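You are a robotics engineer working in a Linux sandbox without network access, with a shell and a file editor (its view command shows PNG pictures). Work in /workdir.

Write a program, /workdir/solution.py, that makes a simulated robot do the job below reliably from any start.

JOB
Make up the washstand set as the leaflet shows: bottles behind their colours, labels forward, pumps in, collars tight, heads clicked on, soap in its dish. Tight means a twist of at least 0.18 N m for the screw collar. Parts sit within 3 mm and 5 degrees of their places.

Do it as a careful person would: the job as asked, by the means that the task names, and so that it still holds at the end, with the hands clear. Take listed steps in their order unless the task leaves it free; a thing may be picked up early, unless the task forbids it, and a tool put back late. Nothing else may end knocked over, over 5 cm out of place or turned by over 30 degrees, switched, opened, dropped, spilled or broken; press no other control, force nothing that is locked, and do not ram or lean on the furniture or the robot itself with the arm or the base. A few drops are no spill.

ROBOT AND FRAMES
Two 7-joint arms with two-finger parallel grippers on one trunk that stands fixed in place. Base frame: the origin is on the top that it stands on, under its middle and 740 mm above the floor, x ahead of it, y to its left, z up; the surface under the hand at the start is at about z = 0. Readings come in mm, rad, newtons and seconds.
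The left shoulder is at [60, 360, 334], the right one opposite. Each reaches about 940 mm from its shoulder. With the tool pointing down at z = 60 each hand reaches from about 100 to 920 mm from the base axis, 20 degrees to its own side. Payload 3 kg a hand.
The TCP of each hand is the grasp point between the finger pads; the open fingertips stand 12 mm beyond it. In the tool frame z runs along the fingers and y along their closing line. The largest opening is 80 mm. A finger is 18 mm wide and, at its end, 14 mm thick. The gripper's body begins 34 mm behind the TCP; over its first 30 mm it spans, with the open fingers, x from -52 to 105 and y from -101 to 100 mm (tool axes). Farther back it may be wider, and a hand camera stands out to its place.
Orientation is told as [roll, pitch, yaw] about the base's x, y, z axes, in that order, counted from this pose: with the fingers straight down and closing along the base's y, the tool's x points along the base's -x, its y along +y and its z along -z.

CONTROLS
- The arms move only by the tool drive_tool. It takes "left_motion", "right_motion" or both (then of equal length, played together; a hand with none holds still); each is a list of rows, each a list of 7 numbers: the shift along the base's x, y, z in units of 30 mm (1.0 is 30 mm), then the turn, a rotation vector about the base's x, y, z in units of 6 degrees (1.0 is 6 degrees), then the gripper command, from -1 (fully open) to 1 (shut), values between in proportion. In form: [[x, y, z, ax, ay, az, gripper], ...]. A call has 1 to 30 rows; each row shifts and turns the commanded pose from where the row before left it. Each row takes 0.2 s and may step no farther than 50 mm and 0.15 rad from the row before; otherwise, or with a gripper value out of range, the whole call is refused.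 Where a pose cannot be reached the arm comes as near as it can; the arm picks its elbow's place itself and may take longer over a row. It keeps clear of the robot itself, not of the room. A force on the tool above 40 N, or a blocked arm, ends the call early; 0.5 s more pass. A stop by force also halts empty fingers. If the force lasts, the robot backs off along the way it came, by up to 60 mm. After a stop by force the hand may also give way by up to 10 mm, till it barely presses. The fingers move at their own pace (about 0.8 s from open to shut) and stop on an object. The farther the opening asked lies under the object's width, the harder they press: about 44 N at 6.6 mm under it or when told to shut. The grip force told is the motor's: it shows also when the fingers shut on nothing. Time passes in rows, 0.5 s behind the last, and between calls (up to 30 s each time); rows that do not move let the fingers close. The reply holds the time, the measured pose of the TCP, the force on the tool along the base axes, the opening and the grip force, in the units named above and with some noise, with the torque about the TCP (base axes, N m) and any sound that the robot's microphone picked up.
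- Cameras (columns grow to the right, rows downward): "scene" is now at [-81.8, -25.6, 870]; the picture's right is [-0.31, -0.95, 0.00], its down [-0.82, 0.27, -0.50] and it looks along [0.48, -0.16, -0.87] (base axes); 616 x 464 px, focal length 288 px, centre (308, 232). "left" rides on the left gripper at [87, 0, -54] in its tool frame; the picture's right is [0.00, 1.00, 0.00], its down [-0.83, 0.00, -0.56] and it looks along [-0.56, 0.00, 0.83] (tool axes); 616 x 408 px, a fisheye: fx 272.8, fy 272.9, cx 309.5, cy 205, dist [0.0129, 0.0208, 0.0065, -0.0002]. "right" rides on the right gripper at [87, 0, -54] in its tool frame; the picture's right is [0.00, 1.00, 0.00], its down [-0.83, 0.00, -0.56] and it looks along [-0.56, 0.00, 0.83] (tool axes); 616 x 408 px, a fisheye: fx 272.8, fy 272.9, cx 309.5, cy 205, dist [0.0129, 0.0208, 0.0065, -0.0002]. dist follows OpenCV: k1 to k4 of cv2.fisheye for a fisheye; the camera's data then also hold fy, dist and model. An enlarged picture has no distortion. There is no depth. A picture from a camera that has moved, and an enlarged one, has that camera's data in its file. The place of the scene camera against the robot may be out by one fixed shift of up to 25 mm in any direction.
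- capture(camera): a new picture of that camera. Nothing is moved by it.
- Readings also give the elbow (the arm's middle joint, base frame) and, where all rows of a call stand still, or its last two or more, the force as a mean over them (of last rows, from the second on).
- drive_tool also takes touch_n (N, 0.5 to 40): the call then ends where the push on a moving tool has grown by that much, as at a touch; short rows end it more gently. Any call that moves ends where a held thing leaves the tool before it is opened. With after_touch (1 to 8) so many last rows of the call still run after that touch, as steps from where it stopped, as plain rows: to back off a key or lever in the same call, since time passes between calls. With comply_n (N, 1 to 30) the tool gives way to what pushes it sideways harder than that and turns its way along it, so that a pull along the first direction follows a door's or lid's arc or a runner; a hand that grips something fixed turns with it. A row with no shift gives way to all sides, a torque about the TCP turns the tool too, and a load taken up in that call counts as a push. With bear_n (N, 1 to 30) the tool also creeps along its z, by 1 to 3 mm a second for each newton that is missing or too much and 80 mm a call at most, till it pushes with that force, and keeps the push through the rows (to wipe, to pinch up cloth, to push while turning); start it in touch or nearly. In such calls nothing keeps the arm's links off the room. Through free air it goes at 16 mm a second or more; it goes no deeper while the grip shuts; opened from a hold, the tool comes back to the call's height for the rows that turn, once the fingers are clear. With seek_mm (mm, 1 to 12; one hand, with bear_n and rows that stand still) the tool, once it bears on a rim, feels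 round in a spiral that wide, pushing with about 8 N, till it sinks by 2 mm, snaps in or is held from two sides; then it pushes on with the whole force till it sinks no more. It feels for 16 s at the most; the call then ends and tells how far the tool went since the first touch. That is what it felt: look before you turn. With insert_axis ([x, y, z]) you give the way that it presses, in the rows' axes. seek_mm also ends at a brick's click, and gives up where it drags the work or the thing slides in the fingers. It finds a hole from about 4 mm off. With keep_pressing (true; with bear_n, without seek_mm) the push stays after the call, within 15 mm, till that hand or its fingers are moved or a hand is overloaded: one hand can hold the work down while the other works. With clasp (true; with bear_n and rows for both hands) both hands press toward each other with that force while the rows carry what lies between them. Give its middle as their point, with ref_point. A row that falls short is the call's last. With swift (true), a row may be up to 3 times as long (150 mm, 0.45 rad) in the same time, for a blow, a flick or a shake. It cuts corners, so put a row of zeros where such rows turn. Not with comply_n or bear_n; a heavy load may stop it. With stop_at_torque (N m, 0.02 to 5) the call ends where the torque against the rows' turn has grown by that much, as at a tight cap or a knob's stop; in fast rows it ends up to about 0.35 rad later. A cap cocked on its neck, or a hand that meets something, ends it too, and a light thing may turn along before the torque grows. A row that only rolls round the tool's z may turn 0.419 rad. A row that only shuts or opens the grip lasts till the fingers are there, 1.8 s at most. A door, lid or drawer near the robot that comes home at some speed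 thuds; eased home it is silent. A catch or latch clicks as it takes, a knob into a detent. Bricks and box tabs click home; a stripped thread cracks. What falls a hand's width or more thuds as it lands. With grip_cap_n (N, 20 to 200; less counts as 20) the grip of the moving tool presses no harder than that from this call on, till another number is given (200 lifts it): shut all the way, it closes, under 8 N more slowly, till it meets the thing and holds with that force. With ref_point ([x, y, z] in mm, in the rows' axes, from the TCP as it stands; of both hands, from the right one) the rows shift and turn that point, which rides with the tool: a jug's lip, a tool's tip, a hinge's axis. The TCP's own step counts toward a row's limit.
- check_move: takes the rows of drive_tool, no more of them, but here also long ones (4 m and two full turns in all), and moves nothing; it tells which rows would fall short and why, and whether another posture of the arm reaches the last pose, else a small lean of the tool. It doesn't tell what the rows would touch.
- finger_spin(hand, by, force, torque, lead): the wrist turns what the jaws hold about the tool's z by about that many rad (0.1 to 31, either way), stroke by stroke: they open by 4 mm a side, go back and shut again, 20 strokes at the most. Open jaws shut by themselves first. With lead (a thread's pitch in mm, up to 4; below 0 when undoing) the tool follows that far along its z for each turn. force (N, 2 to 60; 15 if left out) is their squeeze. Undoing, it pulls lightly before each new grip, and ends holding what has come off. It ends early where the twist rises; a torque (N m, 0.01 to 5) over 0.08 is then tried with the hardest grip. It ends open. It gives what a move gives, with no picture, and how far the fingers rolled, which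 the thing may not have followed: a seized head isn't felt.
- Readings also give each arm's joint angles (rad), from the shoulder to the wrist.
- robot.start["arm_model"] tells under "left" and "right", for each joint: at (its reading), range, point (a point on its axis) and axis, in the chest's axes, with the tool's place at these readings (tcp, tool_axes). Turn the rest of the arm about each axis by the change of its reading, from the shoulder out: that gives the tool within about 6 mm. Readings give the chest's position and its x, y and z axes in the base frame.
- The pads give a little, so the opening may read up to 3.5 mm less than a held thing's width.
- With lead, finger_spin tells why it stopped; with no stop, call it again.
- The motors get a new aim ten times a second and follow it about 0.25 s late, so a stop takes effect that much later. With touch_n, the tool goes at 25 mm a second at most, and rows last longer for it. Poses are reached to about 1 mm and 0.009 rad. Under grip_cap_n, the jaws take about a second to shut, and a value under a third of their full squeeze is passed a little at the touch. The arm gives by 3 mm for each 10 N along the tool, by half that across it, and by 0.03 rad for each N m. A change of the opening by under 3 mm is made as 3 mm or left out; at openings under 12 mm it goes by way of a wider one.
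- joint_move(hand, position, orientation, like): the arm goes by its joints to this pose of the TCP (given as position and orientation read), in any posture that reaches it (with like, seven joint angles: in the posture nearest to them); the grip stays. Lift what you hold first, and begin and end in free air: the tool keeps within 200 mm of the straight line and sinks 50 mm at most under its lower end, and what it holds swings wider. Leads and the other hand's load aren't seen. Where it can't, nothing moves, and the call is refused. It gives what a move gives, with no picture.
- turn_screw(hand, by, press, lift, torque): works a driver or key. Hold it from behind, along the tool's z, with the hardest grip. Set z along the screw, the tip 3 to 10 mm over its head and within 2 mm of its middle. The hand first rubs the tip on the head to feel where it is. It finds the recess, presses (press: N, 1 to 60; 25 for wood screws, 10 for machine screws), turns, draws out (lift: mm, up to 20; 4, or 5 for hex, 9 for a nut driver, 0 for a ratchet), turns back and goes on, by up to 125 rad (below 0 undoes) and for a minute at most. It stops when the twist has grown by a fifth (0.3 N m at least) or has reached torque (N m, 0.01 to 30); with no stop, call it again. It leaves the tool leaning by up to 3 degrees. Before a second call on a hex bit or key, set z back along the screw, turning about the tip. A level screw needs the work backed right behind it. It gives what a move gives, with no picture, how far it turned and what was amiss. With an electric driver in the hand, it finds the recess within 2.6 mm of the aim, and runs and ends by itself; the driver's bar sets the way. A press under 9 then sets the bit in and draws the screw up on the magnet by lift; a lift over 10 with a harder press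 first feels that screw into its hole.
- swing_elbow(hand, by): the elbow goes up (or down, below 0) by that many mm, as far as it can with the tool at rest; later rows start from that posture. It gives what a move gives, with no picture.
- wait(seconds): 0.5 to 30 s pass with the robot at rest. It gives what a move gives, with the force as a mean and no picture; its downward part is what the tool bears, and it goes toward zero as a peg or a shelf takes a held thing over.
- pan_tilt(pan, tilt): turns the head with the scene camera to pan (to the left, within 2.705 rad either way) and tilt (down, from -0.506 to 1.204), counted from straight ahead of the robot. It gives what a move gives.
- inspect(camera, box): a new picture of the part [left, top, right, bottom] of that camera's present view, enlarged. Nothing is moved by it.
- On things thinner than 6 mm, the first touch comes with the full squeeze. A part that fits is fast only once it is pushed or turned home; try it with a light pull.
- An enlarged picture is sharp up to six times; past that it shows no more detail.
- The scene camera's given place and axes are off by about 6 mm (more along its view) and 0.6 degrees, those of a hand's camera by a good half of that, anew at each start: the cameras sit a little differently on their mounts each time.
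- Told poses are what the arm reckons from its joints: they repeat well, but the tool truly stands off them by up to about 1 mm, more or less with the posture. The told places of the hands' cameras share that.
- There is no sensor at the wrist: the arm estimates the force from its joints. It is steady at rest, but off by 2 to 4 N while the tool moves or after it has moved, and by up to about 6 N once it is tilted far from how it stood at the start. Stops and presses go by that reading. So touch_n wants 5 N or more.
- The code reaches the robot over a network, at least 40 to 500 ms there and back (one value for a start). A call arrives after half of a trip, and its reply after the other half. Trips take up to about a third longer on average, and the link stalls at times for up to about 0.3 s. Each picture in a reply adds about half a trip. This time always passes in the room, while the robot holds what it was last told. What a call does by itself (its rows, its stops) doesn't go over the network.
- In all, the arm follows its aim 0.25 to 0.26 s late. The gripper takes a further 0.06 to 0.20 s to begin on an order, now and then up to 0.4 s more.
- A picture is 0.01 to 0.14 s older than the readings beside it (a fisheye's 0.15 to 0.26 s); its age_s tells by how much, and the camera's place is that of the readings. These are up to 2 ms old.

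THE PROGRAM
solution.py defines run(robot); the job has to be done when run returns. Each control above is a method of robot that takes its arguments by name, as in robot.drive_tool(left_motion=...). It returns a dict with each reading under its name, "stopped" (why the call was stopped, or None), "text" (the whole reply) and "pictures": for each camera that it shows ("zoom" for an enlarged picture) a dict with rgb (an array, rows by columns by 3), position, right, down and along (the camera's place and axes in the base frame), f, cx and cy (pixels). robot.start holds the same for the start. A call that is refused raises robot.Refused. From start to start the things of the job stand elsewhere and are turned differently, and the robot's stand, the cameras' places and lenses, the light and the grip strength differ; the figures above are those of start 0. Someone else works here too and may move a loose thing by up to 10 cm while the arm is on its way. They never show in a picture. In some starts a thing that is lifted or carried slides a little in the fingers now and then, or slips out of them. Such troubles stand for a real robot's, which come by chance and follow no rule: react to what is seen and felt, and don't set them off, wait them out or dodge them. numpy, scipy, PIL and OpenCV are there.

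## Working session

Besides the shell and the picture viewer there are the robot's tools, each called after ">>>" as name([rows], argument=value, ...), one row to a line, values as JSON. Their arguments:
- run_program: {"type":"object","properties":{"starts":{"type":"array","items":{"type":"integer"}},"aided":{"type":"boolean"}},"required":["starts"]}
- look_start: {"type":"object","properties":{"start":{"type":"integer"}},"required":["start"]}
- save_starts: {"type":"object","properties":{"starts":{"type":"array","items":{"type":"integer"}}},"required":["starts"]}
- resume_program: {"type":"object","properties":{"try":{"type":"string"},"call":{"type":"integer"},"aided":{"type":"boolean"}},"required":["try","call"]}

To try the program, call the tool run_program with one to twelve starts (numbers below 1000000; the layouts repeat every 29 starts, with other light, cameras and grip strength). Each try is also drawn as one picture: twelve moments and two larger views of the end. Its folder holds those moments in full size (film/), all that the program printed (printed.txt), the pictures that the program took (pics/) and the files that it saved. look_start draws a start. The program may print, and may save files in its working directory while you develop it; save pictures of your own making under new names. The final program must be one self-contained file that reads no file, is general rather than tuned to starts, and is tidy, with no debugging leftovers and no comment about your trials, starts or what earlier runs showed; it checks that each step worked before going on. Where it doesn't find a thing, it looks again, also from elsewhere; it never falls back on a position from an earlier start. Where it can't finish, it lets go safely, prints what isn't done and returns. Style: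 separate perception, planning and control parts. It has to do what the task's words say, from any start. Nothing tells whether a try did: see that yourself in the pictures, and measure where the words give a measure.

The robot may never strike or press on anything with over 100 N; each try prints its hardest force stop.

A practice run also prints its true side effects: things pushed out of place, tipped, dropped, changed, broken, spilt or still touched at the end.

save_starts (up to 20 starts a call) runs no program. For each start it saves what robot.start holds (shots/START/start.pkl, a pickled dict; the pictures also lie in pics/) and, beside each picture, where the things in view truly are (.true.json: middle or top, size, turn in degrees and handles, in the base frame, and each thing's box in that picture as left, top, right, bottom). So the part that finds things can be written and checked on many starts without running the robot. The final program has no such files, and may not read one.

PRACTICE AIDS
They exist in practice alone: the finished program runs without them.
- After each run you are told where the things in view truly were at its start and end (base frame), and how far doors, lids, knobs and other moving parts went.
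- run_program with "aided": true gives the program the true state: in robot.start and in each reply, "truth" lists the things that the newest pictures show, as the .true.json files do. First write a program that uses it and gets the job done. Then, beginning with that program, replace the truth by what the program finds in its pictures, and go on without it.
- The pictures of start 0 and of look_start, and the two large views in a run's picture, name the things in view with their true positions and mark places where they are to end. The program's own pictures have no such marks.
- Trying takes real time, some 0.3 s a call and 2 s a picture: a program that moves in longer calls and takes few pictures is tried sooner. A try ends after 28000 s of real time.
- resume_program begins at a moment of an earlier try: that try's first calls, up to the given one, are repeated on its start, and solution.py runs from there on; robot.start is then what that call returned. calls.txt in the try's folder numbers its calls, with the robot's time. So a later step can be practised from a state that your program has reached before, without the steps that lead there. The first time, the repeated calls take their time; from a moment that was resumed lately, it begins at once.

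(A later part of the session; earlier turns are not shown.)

```bash
cd /workdir; grep -v "^\[[0-9]*\] scene" runs/027_start5/dbg.txt | cut -c1-230 | sed -n '4,75p'
```

```text
[26] calibrated 0.9344632768361582 [-4.36  1.51 -2.67] [-0.14 -0.41  0.09]
[28] pumps [0.95, 0.98, 1.0]
[31] spot yellow 0.68 [164. -80.  60.] [array([160., -80.,  60.])] bottle 1.0 1.0 1.0 0
[31] label [nan nan nan nan] None
[33] label [ 0.  0. nan nan] None
[35] label [ 0.  0.  0. nan] 3
[38] spot green 0.7 [ 104. -164.   60.] [array([  96., -160.,   60.])] bottle 0.87 0.96 1.0 0
[38] label [nan nan nan nan] None
[41] label [0.   0.07  nan  nan] None
[45] label [0.   0.07 0.   0.99] 3
[49] spot black 0.13 [48.  0. 17.] [] head 0.23 0.31 0.37 0
[53] spot black 0.12 [ 752. -836.   17.] [] collar 0.37 0.59 1.0 89
[53] TROUBLE the purple bottle was not found
[66] caddy again 0.92 1.6
[69] pumps [0.97, 0.99, 0.97]
[72] spot purple 0.71 [272. -92.  60.] [array([268., -96.,  60.])] bottle 0.89 0.95 1.0 0
[72] label [nan nan nan nan] None
[74] label [ 0.  0. nan nan] None
[76] label [0. 0. 0. 1.] 3
[79] spot pink 0.7 [360. 104.  17.] [array([364., 104.,  17.])] soap 1.0 1.0 1.0 0
[82] spot black 0.63 [ 496. -456.   17.] [array([ 496., -456.,   17.])] collar 0.83 0.97 1.0 0
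[84] spot black 0.58 [ 568. -380.   17.] [array([ 572., -380.,   17.])] head 0.9 0.96 1.0 0
[86] spot black 0.56 [ 476. -568.   17.] [array([ 480., -568.,   17.])] collar 0.88 0.96 1.0 0
[88] spot black 0.54 [ 648. -496.   17.] [array([ 652., -500.,   17.])] head 0.95 0.94 1.0 0
[90] spot black 0.53 [ 612. -460.   17.] [array([ 616., -464.,   17.])] head 0.89 0.93 1.0 0
[92] spot black 0.5 [ 372. -484.   17.] [array([ 372., -488.,   17.])] collar 0.84 0.97 1.0 0
[92] == purple bottle cost 8.2 lean 10 t 194.0  
[99] take purple bottle score 0.84 sharp 0.8 seen 1.0 moved 6.9 |err [-0.3  0.7 -0.4] yaw 1.3 tilt 0.1/0
[102] width 51.5 52 22.4
[108] held purple bottle score 0.88 sharp 0.91 seen 0.95 slip [ -0.23   1.01 -11.75] 0.5 |err [-0.9 -1.1  0.9] yaw -0.6 tilt 0.4/0
[108] host caddy score 0.99 sharp 0.99 seen 0.48 moved [ 0.28 -0.78  0.18] |err [-0.9 -0.3  0.2] yaw 0.0 tilt 0.1/0
[110] held purple bottle score 0.92 sharp 0.95 seen 0.95 slip [-0.03  1.07 -0.2 ] 0.4 |err [-1.8 -1.4  0.5] yaw -0.2 tilt 0.3/0
[110] host caddy score 0.94 sharp 0.94 seen 0.6 moved [ 0.34 -1.04 -0.09] |err [-0.5 -1.3  0.1] yaw -0.4 tilt 0.1/0
[114] touch at 0.2
[117] check purple bottle score 0.99 sharp 1.0 seen 0.83 shift [-0.03  0.68  0.68] tilt 0.2 spin 0.3 |err [-1.2 -0.9  0.4] yaw -0.1 tilt 0.2/0
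[117] == green bottle cost 23.2 lean 27 t 238.1 DETOUR 
[121] take green bottle score 0.9 sharp 0.97 seen 1.0 moved 1.0 |err [-1.1  0.9 -0.3] yaw 0.2 tilt 0.1/0
[124] width 51.5 52 24.0
[132] held green bottle score 0.79 sharp 0.95 seen 0.76 slip [-0.48 -3.76 -1.12] 3.0 |err [-1.2 -1.   1.1] yaw -0.3 tilt 3.1/3
[134] aside green bottle [ 472. -136.    0.] 0
[138] == green bottle cost 7.6 lean 10 t 277.1  
[143] take green bottle score 0.97 sharp 0.98 seen 1.0 moved 8.0 |err [-1.8  1.1 -0.3] yaw 0.3 tilt 0.1/0
[147] width 51.5 52 22.9
[153] held green bottle score 0.81 sharp 0.9 seen 0.61 slip [0.21 1.09 1.13] 0.7 |err [-1.9  0.9  2.2] yaw -1.0 tilt 0.6/0
[153] host caddy score 0.87 sharp 0.87 seen 0.46 moved [-0.78  2.12  0.23] |err [-1.3  0.8  0.3] yaw -0.2 tilt 0.1/0
[157] touch at 1.7
[160] check green bottle score 0.94 sharp 0.97 seen 0.82 shift [ 1.55 -0.71  0.44] tilt 0.3 spin 0.3 |err [-1.   0.4  0.2] yaw 0.1 tilt 0.3/0
[160] == yellow bottle cost 8.4 lean 10 t 310.7  
[164] take yellow bottle score 0.98 sharp 0.98 seen 1.0 moved 1.5 |err [-1.2 -0.7  0.4] yaw -0.1 tilt 0.1/0
[167] width 51.5 52 23.2
[170] joint_move: heard: thud | stopped (right hand): the held thing left the tool; the commanded pose is now the measured one
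[170] TROUBLE the arm was stopped: stopped (right hand): the held thing left the tool; the commanded pose is now the measured one
[192] caddy again 0.94 1.9
[196] pumps [0.99, 1.0, 1.0]
[199] spot yellow 0.65 [140. -40.  60.] [array([136., -36.,  60.])] bottle 0.95 0.97 1.0 91
[199] TROUBLE a part cannot be gripped where it is
[216] caddy again 0.91 1.3
[220] pumps [0.98, 0.99, 1.0]
[223] spot yellow 0.66 [144. -44.  60.] [array([136., -36.,  60.])] bottle 0.94 0.95 1.0 91
[223] TROUBLE a part cannot be gripped where it is
[238] caddy again 0.95 1.5
[241] pumps [0.97, 0.98, 1.0]
[244] spot yellow 0.59 [152. -40.  60.] [array([140., -36.,  60.])] bottle 0.95 0.93 1.0 92
[244] TROUBLE a part cannot be gripped where it is
[262] caddy again 0.92 1.2
[266] pumps [1.0, 1.0, 1.0]
[269] spot yellow 0.65 [140. -40.  60.] [array([120., -52.,  60.])] bottle 0.97 0.98 1.0 91
[269] TROUBLE a part cannot be gripped where it is
[286] caddy again 0.95 1.9
[290] pumps [0.98, 0.98, 1.0]
[293] spot yellow 0.66 [144. -40.  60.] [array([132., -40.,  60.])] bottle 0.93 0.94 1.0 91
[293] TROUBLE a part cannot be gripped where it is
```

```bash
cd /workdir; grep -v "^\[[0-9]*\] scene" runs/027_start15/dbg.txt | cut -c1-230 | grep -A22 -m1 "== pump"
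```

```text
[130] == pump cost 5.1 lean 30 t 206.5  
[133] take pump score 0.9 sharp 1.0 seen 0.41 moved 1.5 |err [-0.4 -0.7 -0.5] tilt 0.0/0
[137] width 13.0 14 22.3
[143] held pump score 0.37 sharp 0.78 seen 0.83 slip [-0.82  0.04 -0.45] 2.5 |err [-2.6 -1.6 -0.4] tilt 2.5/0
[143] TROUBLE the pump is not seen in the fingers
[148] held pump score 0.69 sharp 0.93 seen 0.82 slip [ 0.13 -0.12 -1.02] 0.3 |err [-1.2  0.6 -0.7] tilt 0.4/0
[149] aside pump [ 388.78 -601.6   124.  ] 0
[167] caddy again 0.89 0.9
[170] front yellow bottle 1.0
[170] front green bottle 1.0
[170] front purple bottle 1.0
[170] == pump cost 5.1 lean 30 t 270.6  
[174] take pump score 0.9 sharp 1.0 seen 0.41 moved 0.8 |err [-1.1 -0.3 -0.7] tilt 0.0/0
[177] width 13.0 14 22.4
[183] held pump score 0.37 sharp 0.8 seen 0.82 slip [-1.32 -0.27 -1.23] 4.2 |err [-3.3 -2.  -0.1] tilt 4.1/0
[183] TROUBLE the pump is not seen in the fingers
[188] held pump score 0.68 sharp 0.96 seen 0.84 slip [ 0.2  -0.54 -1.51] 1.2 |err [-0.7  0.5 -0.9] tilt 1.1/0
[189] aside pump [ 388.78 -601.6   124.  ] 0
[211] caddy again 0.84 3.2
[214] front yellow bottle 1.0
[214] front green bottle 1.0
[214] front purple bottle 1.0
[214] == pump cost 5.1 lean 30 t 345.1  
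```

```bash
cd /workdir; wc -l src/*.py; ls runs | tail -30
```

```text
   193 src/p1_shapes.py
   137 src/p1b_models.py
   277 src/p2_see.py
   240 src/p3_find.py
   538 src/p4_plan.py
   218 src/p5_control.py
   640 src/p6_job.py
  2243 total
015_start5
015_start6
015_start7
015_start8
016_start0
016_start12
016_start13
016_start6
017_start6
018_start0
019_start6
020_start12
020_start6
021_start0
021_start12
021_start13
021_start6
022_start13
023_start13
024_start6
025_start12
026_start6
027_start11
027_start12
027_start13
027_start15
027_start18
027_start3
027_start5
027_start7
```

```bash
cd /workdir; cat src/p6_job.py
```

```text
# ======================================================================================
# The job
# ======================================================================================

TRIES = 4                    # of one step, before all is looked over anew
MISHAPS = 12                 # so often the work is taken up again
LIKELY = 0.4                 # a fit with a lower score is taken as a miss


class Scout:
    """Moves the camera about and finds the things."""

    def __init__(self, robot):
        self.calibration = Calibration()
        self.arm = Arm(robot, self.calibration)
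        self.scene = Scene()
        self.scene.add('left hand', PARKED_HAND, park_left_arm(robot))
        self.caddy = self.stand = self.colours = None
        self.held = self.grasp = None        # the part in the fingers, and the tool's pose in that part's frame
        self.sweeps = 0

    @property
    def load(self):
        return self.held and (self.grasp, self.held.shape.boxes)

    def travel(self, tool, opening=None):
        """Takes the hand to a pose, round or over what is in the way, and sets empty fingers to an opening."""
        arm = self.arm
        joints, strain = postures(tool[None])
        try:
            if np.isinf(strain[0]):
                raise NoWay('a pose is out of reach')
            arm.follow(plan_route(Obstacles(self.scene, self.held), arm.joints, joints[0], arm.width, self.load))
        except Trouble:
            self.scene.barred.append(tool)
            raise
        if opening is not None and opening != arm.opening:
            arm.grip(opening)

    def look_at(self, points, margin, **wishes):
        for _ in range(2):
            with suppress(NoWay):
                self.travel(plan_view(self.scene, self.arm.joints, points, **wishes), 80)
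                return self.arm.zoom(points, margin)
        raise NoWay('the arm gets to no place to look from')

    def sweep(self):
        """Wide pictures of the whole table, each time from other places."""
        pictures, tools = [], survey_poses(self.sweeps)
        self.sweeps += 1
        for tool in np.array(tools)[np.isfinite(Obstacles(self.scene).costs(np.array(tools), 80, least=15))]:
            with suppress(Trouble):
                self.travel(tool, 80)
                pictures.append(self.arm.capture())
        if len(pictures) < 3:
            raise Trouble('the table cannot be looked over')
        return pictures

    def survey(self):
        """Looks over the table, forgets what is no longer in its place and searches for what is missing."""
        scene, first = self.scene, self.colours is None
        wide = self.sweep()
        if first:
            self.find_fixtures(wide)
        else:
            self.follow_caddy(wide)
            scene.things = [thing for thing in scene.things
                            if not thing.kind or thing.seated or is_there(wide, thing)]
        if scene.count(INSERTS) < 3:
            with suppress(Trouble):
                self.find_pumps()
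        for colour in BOTTLE_COLOURS:
            self.find_parts(wide, colour, {BOTTLES: 1})
        self.find_parts(wide, 'pink', {SOAPS: 1})
        self.find_parts(wide, 'black', {COLLARS: 3, HEADS: 3})
        self.find_parts(wide, 'pale', {INSERTS: 3})
        if scene.bare is None:
            scene.bare = find_bare_table(wide, [thing for thing in scene.things if thing.kind or thing.colour])
        dbg_scene(self)

    def find_fixtures(self, wide):
        """Finds the leaflet, the caddy and the stand, calibrates the camera and reads the caddy's colours."""
        scene = self.scene
        self.calibration.wood = wood_tints(wide)
        scene.things = [thing for thing in scene.things if not thing.colour]
        found = []
        for name, shape, find in (('leaflet', LEAFLET, find_leaflet), ('caddy', CADDY, find_caddy),
                                  ('stand', STAND, find_stand)):
            score, pose = find(wide, scene.screens())
            dbg(name, round(score, 2))
            if score < 0.5:
                raise Trouble(f'the {name} was not found')
            found.append(scene.add(name, shape, pose, 'pale'))
        leaflet, self.caddy, self.stand = found
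        wall = scene.add('wall', WALL, leaflet.pose, 'pale')
        close = self.measure_caddy(wide, mount_slack=(4, 4, 4, 0.008, 0.008, 0.008))
        leaflet.pose = wall.pose = fit_pose(wide, LEAFLET, 'pale', leaflet.pose, ON_TABLE,
                                            scene.screens(leaflet, wall), COARSE[2:] + FINE[:2]).pose
        self.colours = mark_colours(close, self.caddy)

    def measure_caddy(self, wide, mount_slack=None):
        """Looks at the caddy from all sides and fits its pose, with the camera's mount if that is given slack."""
        caddy, close = self.caddy, []
        for side in (170, 80, -10, -100):
            with suppress(Trouble):
                close.append(self.look_at(caddy.corners, 0, distance=250, leans=(0, 12),
                                          heading=azimuth_of(caddy.middle) + side * DEG))
        fit = fit_pose(close + wide, CADDY, 'pale', caddy.pose, (30, 30, 0.3, 0.002, 0.002, 0.3),
                       self.scene.screens(caddy), COARSE[1:] + FINE, mount_slack=mount_slack)
        dbg('calibrated', fit.sharp, self.calibration.mount[:3, 3], rotation_vector(self.calibration.mount[:3, :3]) / DEG)
        if fit.sharp < 0.6 or len(close) < 2:
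            raise Trouble('the caddy is not where it seemed to be')
        self.shift_caddy(flat_pose(*fit.pose[:2, 3], 0, yaw_of(fit.pose)))
        return close

    def shift_caddy(self, pose):
        """Notes a new pose for the caddy and for all that sits in it."""
        move = pose @ inverse(self.caddy.pose)
        for thing in self.scene.things:
            if thing.seated or thing is self.caddy:
                thing.pose = move @ thing.pose

    def follow_caddy(self, wide):
        """Makes sure that the caddy is still in its place, or else finds it again."""
        caddy, scene = self.caddy, self.scene
        fit = fit_pose(wide, CADDY, 'pale', caddy.pose, ON_TABLE, scene.screens(caddy), COARSE[2:] + FINE[:2])
        dbg('caddy again', round(fit.sharp, 2), round(distances(fit.pose, caddy.pose), 1))
        if fit.sharp < 0.5:
            score, pose = find_caddy(wide, scene.screens(caddy, *(thing for thing in scene.things if thing.kind)))
            if score < 0.3:
                raise Trouble('the caddy was not found')
            self.shift_caddy(pose)
        if fit.sharp < 0.5 or distances(fit.pose, caddy.pose) > 7:
            self.measure_caddy(wide)

    def find_pumps(self):
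        """Fits the pumps in their stand, and the stand to them."""
        scene, stand = self.scene, self.stand
        holes = [stand.pose @ flat_pose(x, 0, STAND_TOP) for x in STAND_HOLES]
        picture = self.look_at(np.array([hole[:3, 3] + 15 * UP for hole in holes]), 35, lowest=220)
        scene.things = scene.others(*(pump for pump in scene.loose(INSERTS) if pump.upright))
        fits = [fit_pose([picture], INSERT, 'pale', hole, resting_slack(INSERTS, hole, 0.3), scene.screens())
                for hole in holes]
        dbg('pumps', [round(float(fit.score), 2) for fit in fits])
        pumps = [scene.add('pump', INSERT, fit.pose, 'pale', INSERTS) for fit in fits if fit.score > 0.55]
        if len(pumps) == 3:
            row = np.array([pump.pose[:2, 3] for pump in pumps])
            stand.pose = flat_pose(*row.mean(0), 0, np.arctan2(*(row[2] - row[0])[::-1]))

    def find_parts(self, wide, colour, counts):
        """Takes a close look at each spot of a colour in the wide pictures, till there are so many of each kind."""
        scene = self.scene

        def missing():
            return [kind for kind, count in counts.items() if scene.count(kind, colour) < count]
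        if not missing():
            return
        height, radius = (60, 28) if BOTTLES in counts else (17, 24 if SOAPS in counts else 16)
        spots = [(strength, spot) for strength, spot in find_spots(wide, colour, height, radius, scene.fixed())
                 if not scene.part_at(spot)]
        for strength, spot in spots[:sum(count - scene.count(kind, colour) for kind, count in counts.items()) + 3]:
            if not missing() or scene.part_at(spot):
                continue
            try:
                picture = self.look_at(spot + box_corners(box(radius, radius, height)), 70 if INSERTS in counts else 35)
            except Trouble:
                continue
            nearer = [point for _, point in find_spots([picture], colour, height, radius, scene.things)
                      if np.linalg.norm(point - spot) < 1.5 * radius]
            kind, fit = identify(picture, counts, colour, (nearer + [spot])[0], scene.screens())
            dbg('spot', colour, round(strength, 2), spot, nearer[:1], kind and kind.name, round(fit.score, 2), round(fit.sharp, 2), round(fit.seen, 2), kind and round(tilt_of(fit.pose) / DEG))
            if fit.score > 0.55 and fit.seen > 0.4 and kind in missing():
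                part = scene.add(f'{colour} bottle' if kind is BOTTLES else kind.name, kind.shape, fit.pose, colour, kind)
                if kind is BOTTLES:
                    self.find_label(part, [picture])

    def look_at_sides(self, bottles, sides):
        patches = [side_patch(bottle, side) for bottle in bottles for side in sides]
        points = np.vstack([points[::5] for points, _ in patches])
        normals = np.repeat([normal for _, normal in patches], len(points) // len(patches), 0)
        return self.look_at(points, 60, distance=240, leans=(-25, -12, 0, 50), normals=normals)

    def find_label(self, bottle, pictures):
        """Looks round a standing bottle till its label is found, and makes that side the front of its frame."""
        bottle.front_known = False
        with suppress(Trouble):
            while bottle.upright:
                signs = label_signs(pictures, bottle, self.scene.screens(bottle))
                side = label_side(signs)
                dbg('label', signs, side)
                if side is not None:
                    bottle.pose, bottle.front_known = bottle.pose @ flat_pose(0, 0, 0, side * np.pi / 2), True
                if side is not None or len(pictures) > TRIES:
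                    return
                open_sides = np.flatnonzero(~(signs < 0.25))
                pictures.append(self.look_at_sides([bottle], open_sides if len(open_sides) else range(4)))


@dataclass
class Seat:
    """Where a part goes: a place in the frame of its host, met from above."""
    host: Thing
    position: np.ndarray
    facing: Thing                # the thing that gives the direction
    rise: float                  # the part hangs clear this far above its goal
    catch: float                 # a part that stops higher than this above the goal has missed it
    marks: np.ndarray            # points of the host that the camera needs to see
    hosts: list                  # the things that the fingers work close to
    sources: list                # the things that may hold the part beforehand
    slant: float = 0.0           # the way up from the goal leans to the front by this much

    def goal(self):
        return flat_pose(*place(self.host.pose, self.position), yaw_of(self.facing.pose))

    def way(self):
        return UP - self.slant * self.facing.pose[:3, 1]

    def over(self, grasp):
        """The tool's pose when the part hangs clear of its goal."""
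        return shifted(self.goal() @ grasp, self.rise * self.way())

    def landmarks(self):
        return place(self.host.pose, self.marks)

    def refit(self, picture, scene):
        """Fits the host anew. If it stands out too little for that, a thing next to it has to be seen in its place."""
        for thing in [self.host] + self.hosts[::-1]:
            slack = (3, 3, 0.3, 0.003, 0.003, 1e-4 if thing.kind in (INSERTS, COLLARS) else 0.02)
            fit = fit_pose([picture], thing.shape, thing.colour, thing.pose, slack, scene.screens(thing),
                           COARSE[3:] + FINE)
            dbg('host', thing.name, 'score', round(fit.score, 2), 'sharp', round(fit.sharp, 2), 'seen', round(fit.seen, 2), 'moved', (fit.pose - thing.pose)[:3, 3], vs_truth(thing, fit.pose))
            if fit.sharp > 0.6:
                thing.pose = fit.pose
                return
        raise Trouble(f'the {self.host.name} is not where it was')


class Worker(Scout):
    """Takes parts up and puts them down."""

    def forget(self, *parts):
        self.scene.things = self.scene.others(*parts)

    def reach_for(self, planner):
        """Takes the hand to above the grasp of the cheapest plan that the arm finds a way to. Tells that plan."""
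        for _ in range(TRIES):
            plan = min(planner(), key=lambda plan: plan.cost, default=None)
            if plan is None:
                break
            dbg('==', plan.part.name, 'cost', round(plan.cost, 1), 'lean', round(np.degrees(np.arccos(-plan.pick[2, 2]))), 't', self.arm.reading['t'], '' if plan.direct else 'DETOUR', 'CRAMPED' * plan.cramped)
            with suppress(NoWay):
                if plan.cramped:
                    self.confirm(plan.part, self.look_at(plan.part.corners, 15))
                self.travel(raised(plan.part.pose @ plan.pick, plan.hover), min(80, plan.width + PICK_PLAY))
                return plan
        raise Trouble('a part cannot be gripped where it is')

    def confirm(self, part, picture):
        """Fits a loose part anew. If it isn't about where it was, it is forgotten."""
        fit = fit_pose([picture], part.shape, part.colour, part.pose, resting_slack(part.kind, part.pose),
                       self.scene.screens(part), COARSE[1:] + FINE)
        dbg('take', part.name, 'score', round(fit.score, 2), 'sharp', round(fit.sharp, 2), 'seen', round(fit.seen, 2), 'moved', round(distances(fit.pose, part.pose), 1), vs_truth(part, fit.pose))
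        if (fit.score < LIKELY or fit.sharp < 0.6 or angle_between(fit.pose, part.pose) > 12 * DEG
                or np.linalg.norm(place(fit.pose, part.shape.middle) - part.middle) > 8):
            self.forget(part)
            raise Trouble(f'the {part.name} is not where it was')
        part.pose = fit.pose

    def descend(self, tool, part):
        """Lowers the open fingers round a part. A pose that they don't get to is shunned from then on."""
        with suppress(Trouble):
            touched = self.arm.feel(tool, step=5, force=8)
            if distances(self.arm.tool, tool) < (4 if touched else 6):
                return
        self.scene.barred.append(tool)
        raise Trouble(f'the hand did not get down to the {part.name}')

    def take(self, plan):
        """Looks at a part from above its grasp, grips it and lifts it."""
        arm, part = self.arm, plan.part
        self.confirm(part, arm.zoom(part.corners, 15))
        tool = part.pose @ plan.pick
        arm.settle(raised(tool, plan.hover))
< truncated lines 286-338 >
...t):
        """Lowers the load into its seat. If it lands on the rim, it is lifted and tried a little aside, all round."""
        arm = self.arm
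        height = self.lower(seat.rise, seat.way())
        over, rise = raised(arm.aim, 4), height + 4
        for angle in heading_of(over) + np.array((0, 180, 60, 240, 120, 300)) * DEG:
            dbg('touch at', round(height, 1))
            if height < seat.catch:
                break
            arm.trace([raised(arm.aim, 4), shifted(over, 1.7 * turn(2, angle)[:, 0])], step=4)
            height = self.lower(rise)
        return height

    def let_go(self, way=UP):
        """Opens the fingers a little and draws them off upward."""
        arm = self.arm
        if self.held:
            self.held.pose = arm.tool @ inverse(self.grasp)
        self.held = self.grasp = None
        if arm.opening == 0:
            arm.grip(min(80, arm.width + PUT_PLAY + 1))
        arm.glide(shifted(arm.aim, HOVER * way), step=10)

    def put_aside(self, seat=None):
        """Puts the load down in the open, or a pump back into the stand."""
        scene, part = self.scene, self.held
        if part.kind is INSERTS:
            holes = [self.stand.pose @ flat_pose(x, 0, STAND_TOP, yaw * DEG) for x in STAND_HOLES for yaw in ALL_ROUND]
            holes = np.array([hole for hole in holes if scene.part_at(hole[:3, 3]) in (None, part)])
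            costs = Obstacles(scene, part, [self.stand]).costs(holes @ self.grasp, 30, (0, part.kind.lift))
            if not np.isfinite(costs).any():
                raise Trouble('the pump cannot be put back')
            goal = holes[costs.argmin()]
        else:
            goal = plan_aside(scene, part, self.grasp, self.arm.width, seat)
        self.bring(raised(goal @ self.grasp, part.kind.lift))
        with suppress(Trouble):
            self.see_load()
        self.arm.settle(raised(goal @ self.grasp, part.kind.lift))
        dbg('aside', part.name, goal[:3, 3], round(tilt_of(goal) / DEG))
        self.lower(part.kind.lift)
        self.let_go()
        part.pose = goal

    def free_hand(self):
        """After a mishap, gets the hand empty and clear of the work."""
        arm = self.arm
        if self.held and arm.width > 3:
            with suppress(Trouble):
                arm.glide(raised(arm.aim, np.clip(270 - arm.aim[2, 3], 0, self.held.kind.lift)), step=8)
            for _ in range(2):
                with suppress(Trouble):
                    if self.held and arm.width > 3:
                        self.put_aside()
        part = self.held
        with suppress(Trouble):
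            if part and arm.width > 3:
                arm.feel(raised(arm.aim, -arm.aim[2, 3]), step=5)
        with suppress(Trouble):
            if arm.opening == 0 or arm.aim[2, 3] < 200:
                self.let_go()
        self.forget(part)


class Washstand(Worker):
    """Makes up the set, step by step."""

    def __init__(self, robot):
        super().__init__(robot)
        self.stacks = {pocket: [] for pocket in (0, 1, 2, 'dish')}      # the seated parts, from the lowest up

    def seat_for(self, kind, pocket):
        caddy, stack = self.caddy, self.stacks[pocket]
        if kind is SOAPS:
            rim = rectangle(*DISH[:2], 35, 24, LEDGE_TOP)[:, 0]
            return Seat(caddy, DISH, caddy, HOVER, 3, rim, [], [], slant=0.22)
        if kind is BOTTLES:
            middle = np.array((POCKET_X[pocket], POCKET_Y, POCKET_FLOOR))
            return Seat(caddy, middle, caddy, HOVER, 4, rectangle(*middle[:2], 40, 40, BLOCK_TOP)[:, 0], [], [])
        if kind is INSERTS:
            shoulders = rectangle(0, 0, 24, 24, 88)[:, 0]
            return Seat(stack[0], NECK_TOP * UP, caddy, 120, 3.5, shoulders, stack[:1], [self.stand])
        stem = np.vstack([ring(4, z, 4) for z in (16, 25, 34)])
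        if kind is COLLARS:
            return Seat(stack[1], (COLLAR_LOOSE - NECK_TOP) * UP, caddy, 52, 10, stem, stack[:2], [])
        return Seat(stack[1], (HEAD_HOME - NECK_TOP) * UP, caddy, 28, 10, np.vstack([stem, ring(13, 5, 4)]), stack[:3], [])

    def fetch(self, kind, colour, seat):
        """Takes up the part that goes most easily to the seat. One that can't go there well is first put in the open."""
        def plans():
            direct = [plan for part in parts if part.front_known for plan in plan_transfers(self.scene, part, seat)]
            if any(plan.cost < DETOUR + 6 for plan in direct):
                return direct
            return direct + [plan for part in parts if not (direct and kind is INSERTS)
                             for plan in plan_rescue(self.scene, part, seat.hosts + seat.sources)
                             if not direct or part not in detoured]
        parts, detoured = self.scene.loose(kind, colour), []
        if not parts:
            raise Trouble(f'the {" ".join(filter(None, (colour, kind.name)))} was not found')
        for _ in range(TRIES):
            if not parts[0].front_known:
                self.find_label(parts[0], [])
            try:
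                plan = self.reach_for(plans)
            except Trouble:
                self.forget(*parts)
                raise
            self.take(plan)
            if plan.direct:
                return
            self.put_aside(seat)
            detoured.append(plan.part)
        raise Trouble(f'the {kind.name} cannot be brought to its place')

    def install(self, kind, pocket):
        """Fetches a part of this kind, sets it in its place and checks that it is there."""
        arm, seat = self.arm, self.seat_for(kind, pocket)
        self.fetch(kind, self.colours[pocket] if kind is BOTTLES else None, seat)
        part, snaps = self.held, arm.snaps
        for _ in range(2):
            self.aim_load(seat)
            height = self.grope(seat)
            if height < seat.catch:
                break
            arm.glide(shifted(arm.aim, (seat.rise - height) * seat.way()), step=10)
        else:
            self.scene.barred.append(arm.aim)
            raise Trouble(f'the {part.name} does not go into its place')
        if kind is HEADS and arm.snaps == snaps:
            push_home(arm)
        self.let_go(seat.way())
        part.fast = kind is HEADS and arm.snaps > snaps
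        part.pose = raised(seat.goal(), 4 * (kind is HEADS and not part.fast))
        if not part.fast:
            self.check_seat(part, seat, self.view_of(part))
        part.seated = True
        self.stacks[pocket].append(part)
        if part.fast:
            self.measure(self.view_of(part), part, seat.goal())

    def check_seat(self, part, seat, picture):
        """Makes sure that a part sits squarely in its place."""
        if part.kind is SOAPS:
            seat.refit(picture, self.scene)
        aside, above, *angles = self.measure(picture, part, seat.goal())
        if (aside > (2.2 if part.kind is SOAPS else 4) or above > seat.catch
                or max(np.abs(angles)) > (3.5 if part.kind in (SOAPS, BOTTLES) else 15) * DEG):
            raise Trouble(f'the {part.name} does not sit well in its place')

    def view_of(self, part):
        """An enlarged picture of a part in the set, from where the hand is."""
        corners = part.corners
        corners[:, 2] = np.maximum(corners[:, 2], part.pose[2, 3])
        return self.arm.zoom(corners, 15)

    def measure(self, picture, part, goal):
        """Fits a part in its place. Tells how far it is beside and above its goal, its tilt and its turn."""
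        height, tilt = (0.5, 0.02) if part.fast else (3, 0.05)
        slack = (3, 3, height, tilt, tilt, 0.2 if part.kind.look_alike else 1e-4)
        fit = fit_pose([picture], part.shape, part.colour, part.pose, slack, self.scene.screens(part), COARSE[2:] + FINE)
        shift, spin = (fit.pose - goal)[:3, 3], wrap(yaw_of(fit.pose) - yaw_of(goal)) * bool(part.kind.look_alike)
        dbg('check', part.name, 'score', round(fit.score, 2), 'sharp', round(fit.sharp, 2), 'seen', round(fit.seen, 2), 'shift', shift, 'tilt', round(tilt_of(fit.pose) / DEG, 1), 'spin', round(spin / DEG, 1), vs_truth(part, fit.pose))
        if fit.score < LIKELY or fit.sharp < 0.55:
            if not part.seated:
                self.forget(part)
            raise Trouble(f'the {part.name} is not seen in its place')
        part.pose = fit.pose
        return np.linalg.norm(shift[:2]), shift[2], tilt_of(fit.pose), spin

    def check_labels(self):
        """Looks at the bottles' fronts, where the arm can. A bottle that shows no label there counts as loose."""
        bottles = [self.stacks[pocket][0] for pocket in range(3)]
        try:
            picture = self.look_at_sides(bottles, [0])
        except Trouble:
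            return
        for pocket, bottle in enumerate(bottles):
            sign = label_signs([picture], bottle, self.scene.screens(bottle))[0]
            dbg('front', bottle.name, sign)
            if sign < 0.25:
                bottle.seated = bottle.front_known = False
                self.stacks[pocket].clear()
                raise Trouble(f'the label of the {bottle.name} is not in front')

    def tighten(self, pocket):
        """Screws a collar down till it is tight and seen to be low; one that binds early is first eased back."""
        arm, stack = self.arm, self.stacks[pocket]
        collar, lowest = stack[2], POCKET_FLOOR + COLLAR_TIGHT
        grasp, angle = plan_strokes(self.scene, stack, collar)
        dbg('strokes of', round(angle / DEG), 'lean', round(np.degrees(np.arctan2(grasp[2, 0], -grasp[2, 2]))))
        for attempt in range(TRIES):
            tight = flat_pose(*stack[1].pose[:2, 3], lowest)
            height = np.clip(collar.pose[2, 3] - lowest, 0, COLLAR_LOOSE - COLLAR_TIGHT)
            self.travel(raised(tight @ grasp, height + HOVER), 46)
            self.descend(raised(tight @ grasp, height), collar)
            twisted, whole_way = screw_down(arm, tight, grasp, angle, height, ease=attempt > 0)
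            arm.glide(raised(arm.aim, HOVER), step=10)
            collar.pose = raised(tight, 1.5)
            _, above, tilt, _ = self.measure(self.view_of(collar), collar, tight)
            if twisted and above < (2.6 if whole_way else 1.2) and tilt < 6 * DEG:
                collar.fast = True
                return
        raise Trouble('the collar does not get tight')

    def click(self, pocket):
        """Grips a head on its pump again, turns its spout to the front and pushes it home if it isn't yet."""
        arm, stack = self.arm, self.stacks[pocket]
        head, snaps = stack[3], arm.snaps
        start, goal = (flat_pose(*head.pose[:3, 3], yaw_of(thing.pose)) for thing in (head, self.caddy))
        grasp, width = plan_regrip(self.scene, stack, start, goal)
        self.travel(raised(start @ grasp, HOVER), min(80, width + PICK_PLAY))
        self.descend(start @ grasp, head)
        arm.grip(0, grip_cap_n=HEADS.squeeze)
        if arm.width < 12:
            raise Gone('the grip missed the head')
        angles = np.linspace(0, wrap(yaw_of(goal) - yaw_of(start)), 8)[1:]
        arm.trace([spun(start @ grasp, start[:3, 3], angle) for angle in angles])
        if not head.fast:
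            push_home(arm)
        self.let_go()
        head.fast |= arm.snaps > snaps
        goal[2, 3] = POCKET_FLOOR + HEAD_HOME
        head.pose = raised(goal, 4 * (not head.fast))
        head.fast |= self.measure(self.view_of(head), head, goal)[1] < 1
        if not self.is_done(head):
            raise Trouble('the spout does not point to the front' if head.fast else 'the head does not click on')

    def is_done(self, part):
        """Whether a part in the set needs no more work."""
        if part.kind is HEADS and abs(wrap(yaw_of(part.pose) - yaw_of(self.caddy.pose))) > 3 * DEG:
            return False
        return part.fast or part.kind not in (COLLARS, HEADS)

    def review(self):
        """Looks once more at the heads and the soap. A soap that is amiss is forgotten, to be found anew."""
        for pocket, stack in self.stacks.items():
            part = stack[-1]
            picture = self.look_at(part.corners, 25, distance=170, lowest=230)
            if pocket == 'dish':
                try:
                    self.check_seat(part, self.seat_for(SOAPS, pocket), picture)
                except Trouble:
                    self.forget(stack.pop())
                    raise
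            else:
                self.measure(picture, part, part.pose)
                if not self.is_done(part):
                    raise Trouble('a spout does not point to the front')

    def work(self):
        """Does, in the leaflet's order, all steps that are not done yet."""
        pockets = sorted(range(3), key=lambda k: radius_of(place(self.caddy.pose, (POCKET_X[k], POCKET_Y, 0))))
        if not any(self.stacks.values()):
            for part in hemmed_in(self.scene, self.caddy):
                if plan_rescue(self.scene, part, []):
                    self.take(self.reach_for(lambda: plan_rescue(self.scene, part, [])))
                    self.put_aside()
        for level, (kind, fasten) in enumerate(((BOTTLES, None), (INSERTS, None), (COLLARS, self.tighten),
                                                (HEADS, self.click))):
            if kind is INSERTS and not any(stack[1:] for stack in self.stacks.values()):
                self.check_labels()
            for pocket in pockets:
                stack = self.stacks[pocket]
                if len(stack) == level:
                    self.install(kind, pocket)
                try:
                    if not self.is_done(stack[level]):
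                        fasten(pocket)
                except Gone:
                    self.forget(stack.pop())
                    raise
        if not self.stacks['dish']:
            self.install(SOAPS, 'dish')
        self.review()

    def undone(self):
        """The steps that are still open, in words."""
        steps = []
        for pocket in range(3):
            stack, name = self.stacks[pocket], self.colours[pocket] if self.colours else f'no. {pocket + 1}'
            for level, kind in enumerate((BOTTLES, INSERTS, COLLARS, HEADS)):
                if level >= len(stack) or not self.is_done(stack[level]):
                    steps.append(f'{kind.name} ({name})')
        return steps + ['soap'] * (not self.stacks['dish'])

    def make_up(self):
        with suppress(Trouble):
            self.arm.glide(raised(self.arm.tool, max(0, 380 - self.arm.tool[2, 3])))
        for _ in range(MISHAPS):
            try:
                self.survey()
                self.work()
                print('The washstand set is made up.')
                return
            except Trouble as trouble:
                print(f'Mishap: {trouble}.')
                dbg('TROUBLE', trouble)
                self.free_hand()
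        print('Not done:', ', '.join(self.undone()) or 'the last look over the set')


def run(robot):
    Washstand(robot).make_up()
```

```bash
cd /workdir; sed -n 278,342p src/p6_job.py; cat src/p5_control.py
```

```text
        raise Trouble(f'the hand did not get down to the {part.name}')

    def take(self, plan):
        """Looks at a part from above its grasp, grips it and lifts it."""
        arm, part = self.arm, plan.part
        self.confirm(part, arm.zoom(part.corners, 15))
        tool = part.pose @ plan.pick
        arm.settle(raised(tool, plan.hover))
        self.descend(raised(arm.aim, -plan.hover), part)
        arm.grip(0, grip_cap_n=part.kind.squeeze)
        dbg('width', arm.width, plan.width, arm.reading['right_grip_force'])
        if not -4 < arm.width - plan.width < 2.5:
            self.forget(part)
            raise Trouble(f'the grip missed the {part.name}')
        self.held, self.grasp = part, plan.put
        lifted = raised(arm.aim, plan.lift)
        arm.trace([raised(arm.aim, min(16, plan.lift))], step=4)
        arm.glide(lifted, step=12)

    def see_load(self, also=()):
        """Sees how the load sits in the fingers, in a picture that shows some more points too."""
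        arm, part = self.arm, self.held
        part.pose = arm.tool @ inverse(self.grasp)
        picture = arm.zoom(np.vstack([part.corners, *also]), 8)
        fit = fit_held(picture, part, self.grasp, self.scene.screens(part))
        dbg('held', part.name, 'score', round(fit.score, 2), 'sharp', round(fit.sharp, 2), 'seen', round(fit.seen, 2), 'slip', (inverse(part.pose) @ fit.pose)[:3, 3], round(angle_between(fit.pose, part.pose) / DEG, 1), vs_truth(part, fit.pose))
        if fit.score < LIKELY or arm.width < 3:
            raise Trouble(f'the {part.name} is not seen in the fingers')
        part.pose, self.grasp = fit.pose, inverse(fit.pose) @ arm.tool
        return picture

    def bring(self, tool):
        """Takes the loaded hand to a pose; straight there if that is near."""
        if distances(self.arm.tool, tool) > 90:
            self.travel(tool)
        else:
            self.arm.glide(tool, step=12)

    def aim_load(self, seat):
        """Sees how the load sits in the fingers and where its seat is, till it hangs right above that."""
        arm, scene = self.arm, self.scene
        for _ in range(TRIES):
            over, obstacles = seat.over(self.grasp), Obstacles(scene, self.held, seat.hosts, seat.way())
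            self.bring(peep_pose(obstacles, over, arm.width, self.load, seat.landmarks()))
            seat.refit(self.see_load(seat.landmarks()), scene)
            if np.isinf(obstacles.costs((seat.goal() @ self.grasp)[None], arm.width, (0, seat.rise), -1.5)[0]):
                raise Trouble(f'the {self.held.name} sits badly in the fingers')
            if distances(seat.over(self.grasp), over) < 10:
                arm.settle(seat.over(self.grasp))
                return
        raise Trouble(f'the {self.held.name} does not come to rest in the fingers')

    def lower(self, rise, way=UP):
        """Lowers the load from so far above its goal till it touches. Tells how far above the goal it then is."""
        arm = self.arm
        bottom = shifted(arm.aim, -(rise + 4) * way)
        if not (rise > 40 and arm.feel(shifted(bottom, 30 * way), step=5)):
            arm.feel(bottom, step=2.5)
        return arm.tool[2, 3] - bottom[2, 3] - 4

    def grope(self, seat):
        """Lowers the load into its seat. If it lands on the rim, it is lifted and tried a little aside, all round."""
        arm = self.arm
        height = self.lower(seat.rise, seat.way())
        over, rise = raised(arm.aim, 4), height + 4


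# ======================================================================================
# Control
# ======================================================================================

TWIST = 0.33                 # N m: well over the asked twist, as the arm only estimates it


def told_pose(reading, hand):
    rotation = Rotation.from_euler('xyz', reading[hand + '_orientation']).as_matrix() @ TOOL_DOWN
    return make_pose(reading[hand + '_position'], rotation)


def rows_between(start, goal, step, opening):
    """drive_tool's rows for a straight move in steps of at most so many mm."""
    shift = goal[:3, 3] - start[:3, 3]
    twist = rotation_vector(goal[:3, :3] @ start[:3, :3].T)
    count = int(max(1, np.ceil(np.linalg.norm(shift) / step), np.ceil(np.linalg.norm(twist) / 0.13)))
    grip = np.clip(1 - opening / 40, -1, 1)
    return [[float(value) for value in (*shift / count / 30, *twist / count / (6 * DEG), grip)]] * count


def park_left_arm(robot):
    """Lifts the left hand straight up, then draws it in high above the work. Tells where it ends."""
    start = told_pose(robot.start, 'left')
    lifted, parked = start.copy(), start.copy()
    lifted[2, 3] = max(start[2, 3], 420)
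    parked[:3, 3] = LEFT_SHOULDER + 350 * unit((start[:3, 3] - LEFT_SHOULDER) * (1, 1, 0)) + 366 * UP
    rows = rows_between(start, lifted, 35, 80) + rows_between(lifted, parked, 35, 80)
    for first in range(0, len(rows), 30):
        reply = robot.drive_tool(left_motion=rows[first:first + 30])
    return make_pose(reply['left_position'])


class Arm:
    """Moves the right arm, takes pictures with its camera and keeps the newest readings."""

    def __init__(self, robot, calibration):
        self.robot, self.calibration = robot, calibration
        self.reading = dict(robot.start)
        self.lens = {key: value for key, value in robot.start['pictures']['right'].items() if key != 'rgb'}
        self.aim = self.tool         # the commanded pose
        self.opening = 80.0          # the commanded opening
        self.snaps = 0               # so many have been heard

    @property
    def tool(self):
        return told_pose(self.reading, 'right')

    @property
    def joints(self):
        return np.array(self.reading['right_joint angles'])

    @property
    def width(self):
        return self.reading['right_grip_width']

    def call(self, control, **arguments):
        try:
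            reply = getattr(self.robot, control)(**arguments)
        except self.robot.Refused as refusal:
            raise Trouble(f'{control} was refused: {refusal}') from None
        self.reading.update(reply)
        self.snaps += 'snap' in reply['text']
        return reply

    def trace(self, poses, step=35, **options):
        """Moves the tool through the poses in straight lines. Tells whether it got through with no stop."""
        legs = list(zip([self.aim, *poses], [*poses, poses[-1]]))
        rows = [row for start, goal in legs for row in rows_between(start, goal, step, self.opening)]
        for first in range(0, len(rows), 30):
            reply = self.call('drive_tool', right_motion=rows[first:first + 30], **options)
            if reply['stopped']:
                self.aim = self.tool
                if 'force on the tool changed' not in reply['stopped'] and 'torque' not in reply['stopped']:
                    raise Trouble(f'the move was stopped: {reply["stopped"]}')
                return False
        self.aim = poses[-1]
        return True

    def glide(self, goal, step=35):
        """Moves the tool in a straight line through free air."""
        self.trace([goal], step)
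        if distances(self.tool, goal) > 12:
            self.aim = self.tool
            raise Trouble('the arm fell short')

    def feel(self, goal, step=3, force=7):
        """Moves the tool slowly in a straight line. Tells whether it touched something on the way."""
        return not self.trace([goal], step, touch_n=force)

    def settle(self, goal):
        """Glides to a pose and takes out what the arm then stands off it."""
        self.glide(goal)
        miss = goal[:3, 3] - self.tool[:3, 3]
        if np.linalg.norm(miss[:2]) > 0.5:
            self.glide(shifted(goal, miss))

    def grip(self, opening, **options):
        """Sets the fingers. Once they have let go of something, the commanded pose is taken from the readings."""
        held, self.opening = self.opening == 0, opening
        self.call('drive_tool', right_motion=rows_between(self.aim, self.aim, 1, opening), **options)
        if held and opening:
            self.aim = self.tool

    def swing(self, joints):
        """Goes by the joints to a posture. If the robot finds no way for that, the tool is led along the same path."""
        path = arm_frames(np.linspace(self.joints, joints, 7))[0][1:]
        goal = path[-1]
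        orientation = Rotation.from_matrix(goal[:3, :3] @ TOOL_DOWN).as_euler('xyz')
        try:
            stopped = self.call('joint_move', hand='right', position=goal[:3, 3].tolist(),
                                orientation=orientation.tolist(), like=joints.tolist())['stopped']
        except Trouble:
            stopped = not self.trace(list(path), step=20)
        self.aim = goal
        if stopped or distances(self.tool, goal) > 12:
            self.aim = self.tool
            raise Trouble(f'the arm was stopped: {stopped}') if stopped else NoWay('the arm fell short')

    def follow(self, route):
        """Swings through the postures of a route, in pieces so short that the tool's path stays known.

        If the arm falls short, it goes back the way it came.
        """
        passed = []
        try:
            for start, goal in zip(route, route[1:]):
                ends = arm_frames(np.linspace(start, goal, 3))[0][:, :3, 3]
                bulge = np.linalg.norm(ends[1] - (ends[0] + ends[2]) / 2)
                if abs(goal - start).max() > 0.004:
                    for joints in np.linspace(start, goal, 2 + int(np.sqrt(bulge / 35)))[1:]:
                        passed.append(self.joints)
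                        self.swing(joints)
        except NoWay:
            for joints in reversed(passed):
                self.swing(joints)
            raise

    def as_picture(self, data):
        return Picture(data, self.calibration, (self.tool, hand_screens(self.width)))

    def capture(self):
        return self.as_picture(self.call('capture', camera='right')['pictures']['right'])

    def zoom(self, points, margin):
        """An enlarged picture of the points, with so many mm around them."""
        camera = self.tool @ CAMERA_IN_TOOL @ self.calibration.mount
        local = place(inverse(camera), points)
        pixels = to_pixels(self.lens, local)
        middle = (pixels.min(0) + pixels.max(0)) / 2
        half = np.ptp(pixels, axis=0).max() / 2 + margin * self.lens['f'] / np.linalg.norm(local, axis=1).min()
        half = np.clip(half, 40, 200)
        middle = np.clip(middle, half, np.array([616, 408]) - half)
        box_ = [int(value) for value in (*middle - half, *middle + half)]
        return self.as_picture(self.call('inspect', camera='right', box=box_)['pictures']['zoom'])


def screw_down(arm, tight, grasp, angle, height, ease):
    """Turns a collar clockwise stroke by stroke, from a height above its tight pose.

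    The open fingers are round the collar before and after. The squeeze is so light that they slip before the
    thread comes to harm. With ease, the collar is first turned back by a stroke. Tells whether the twist, which
    is only estimated, has ended several strokes in a row, and whether the thread's whole length was turned.
    """
    def hand(above, turned):
        return raised(tight, above) @ flat_pose(0, 0, 0, -turned) @ grasp

    def arc(start, end):
        return np.linspace(start, end, 2 + int(abs(end - start) / 0.125))[1:]

    if ease:
        arm.trace([hand(height, turned) for turned in arc(0, angle)])
        arm.grip(0, grip_cap_n=42)
        arm.trace([hand(height, turned) for turned in arc(angle, 0)])
        arm.grip(44)
    thread = 2 * np.pi * (min(height + 1.3, COLLAR_LOOSE - COLLAR_TIGHT - 0.2)) / THREAD_PITCH + ease * angle
    total = stops = 0
    while True:
        turns = np.arange(0, min(angle, 40 * DEG), 2 * DEG) if stops else np.r_[0, arc(0, angle)]
        heights = np.maximum(0, height - THREAD_PITCH * turns / (2 * np.pi))
        arm.grip(0, grip_cap_n=np.interp(total - thread, (2 * np.pi, 5 * np.pi), (27, 42)))
        if not 28 < arm.width < 35:
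            raise (Gone if arm.width < 26 else Trouble)('the grip missed the collar')
        through = arm.trace([hand(*pair) for pair in zip(heights[1:], turns[1:])], stop_at_torque=TWIST)
        turned = wrap(heading_of(hand(0, 0)) - heading_of(arm.tool))
        height, total = np.interp(turned, turns, heights), total + max(turned, 5 * DEG)
        stops = 0 if through else stops + 1
        dbg_stroke(arm, tight, total, turned, through, hand(height, turned))
        arm.grip(44)
        if stops >= (3 if total > thread else 7) or total > thread + 7 * np.pi:
            return stops >= 3, total > thread
        arm.trace([hand(height, back) for back in arc(turned, 0)])


def push_home(arm):
    """Pushes the held head down ever harder till it snaps, and takes the load off again.

    The arm gives aside under the load, which would cock the head, so each step takes that out. If the robot
    stops the slow push, quick ones follow along the same line.
    """
    def ease():
        if not arm.reading['stopped']:
            arm.trace([raised(start, arm.tool[2, 3] - start[2, 3])], step=4)
    start, deepest, snaps = arm.tool, arm.aim, arm.snaps
    with suppress(Trouble):
        while arm.snaps == snaps and start[2, 3] - deepest[2, 3] < 28:
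            deepest = shifted(arm.aim, (start - arm.tool)[:3, 3] * (1, 1, 0) - 2 * UP)
            arm.trace([deepest, deepest])
            dbg_push(arm, start, deepest)
    for step in (3, 5):
        if arm.snaps == snaps:
            ease()
            with suppress(Trouble):
                arm.trace([shifted(start, 1.3 * (deepest - start)[:3, 3])], step)
            dbg_push(arm, start, deepest)
    ease()
```

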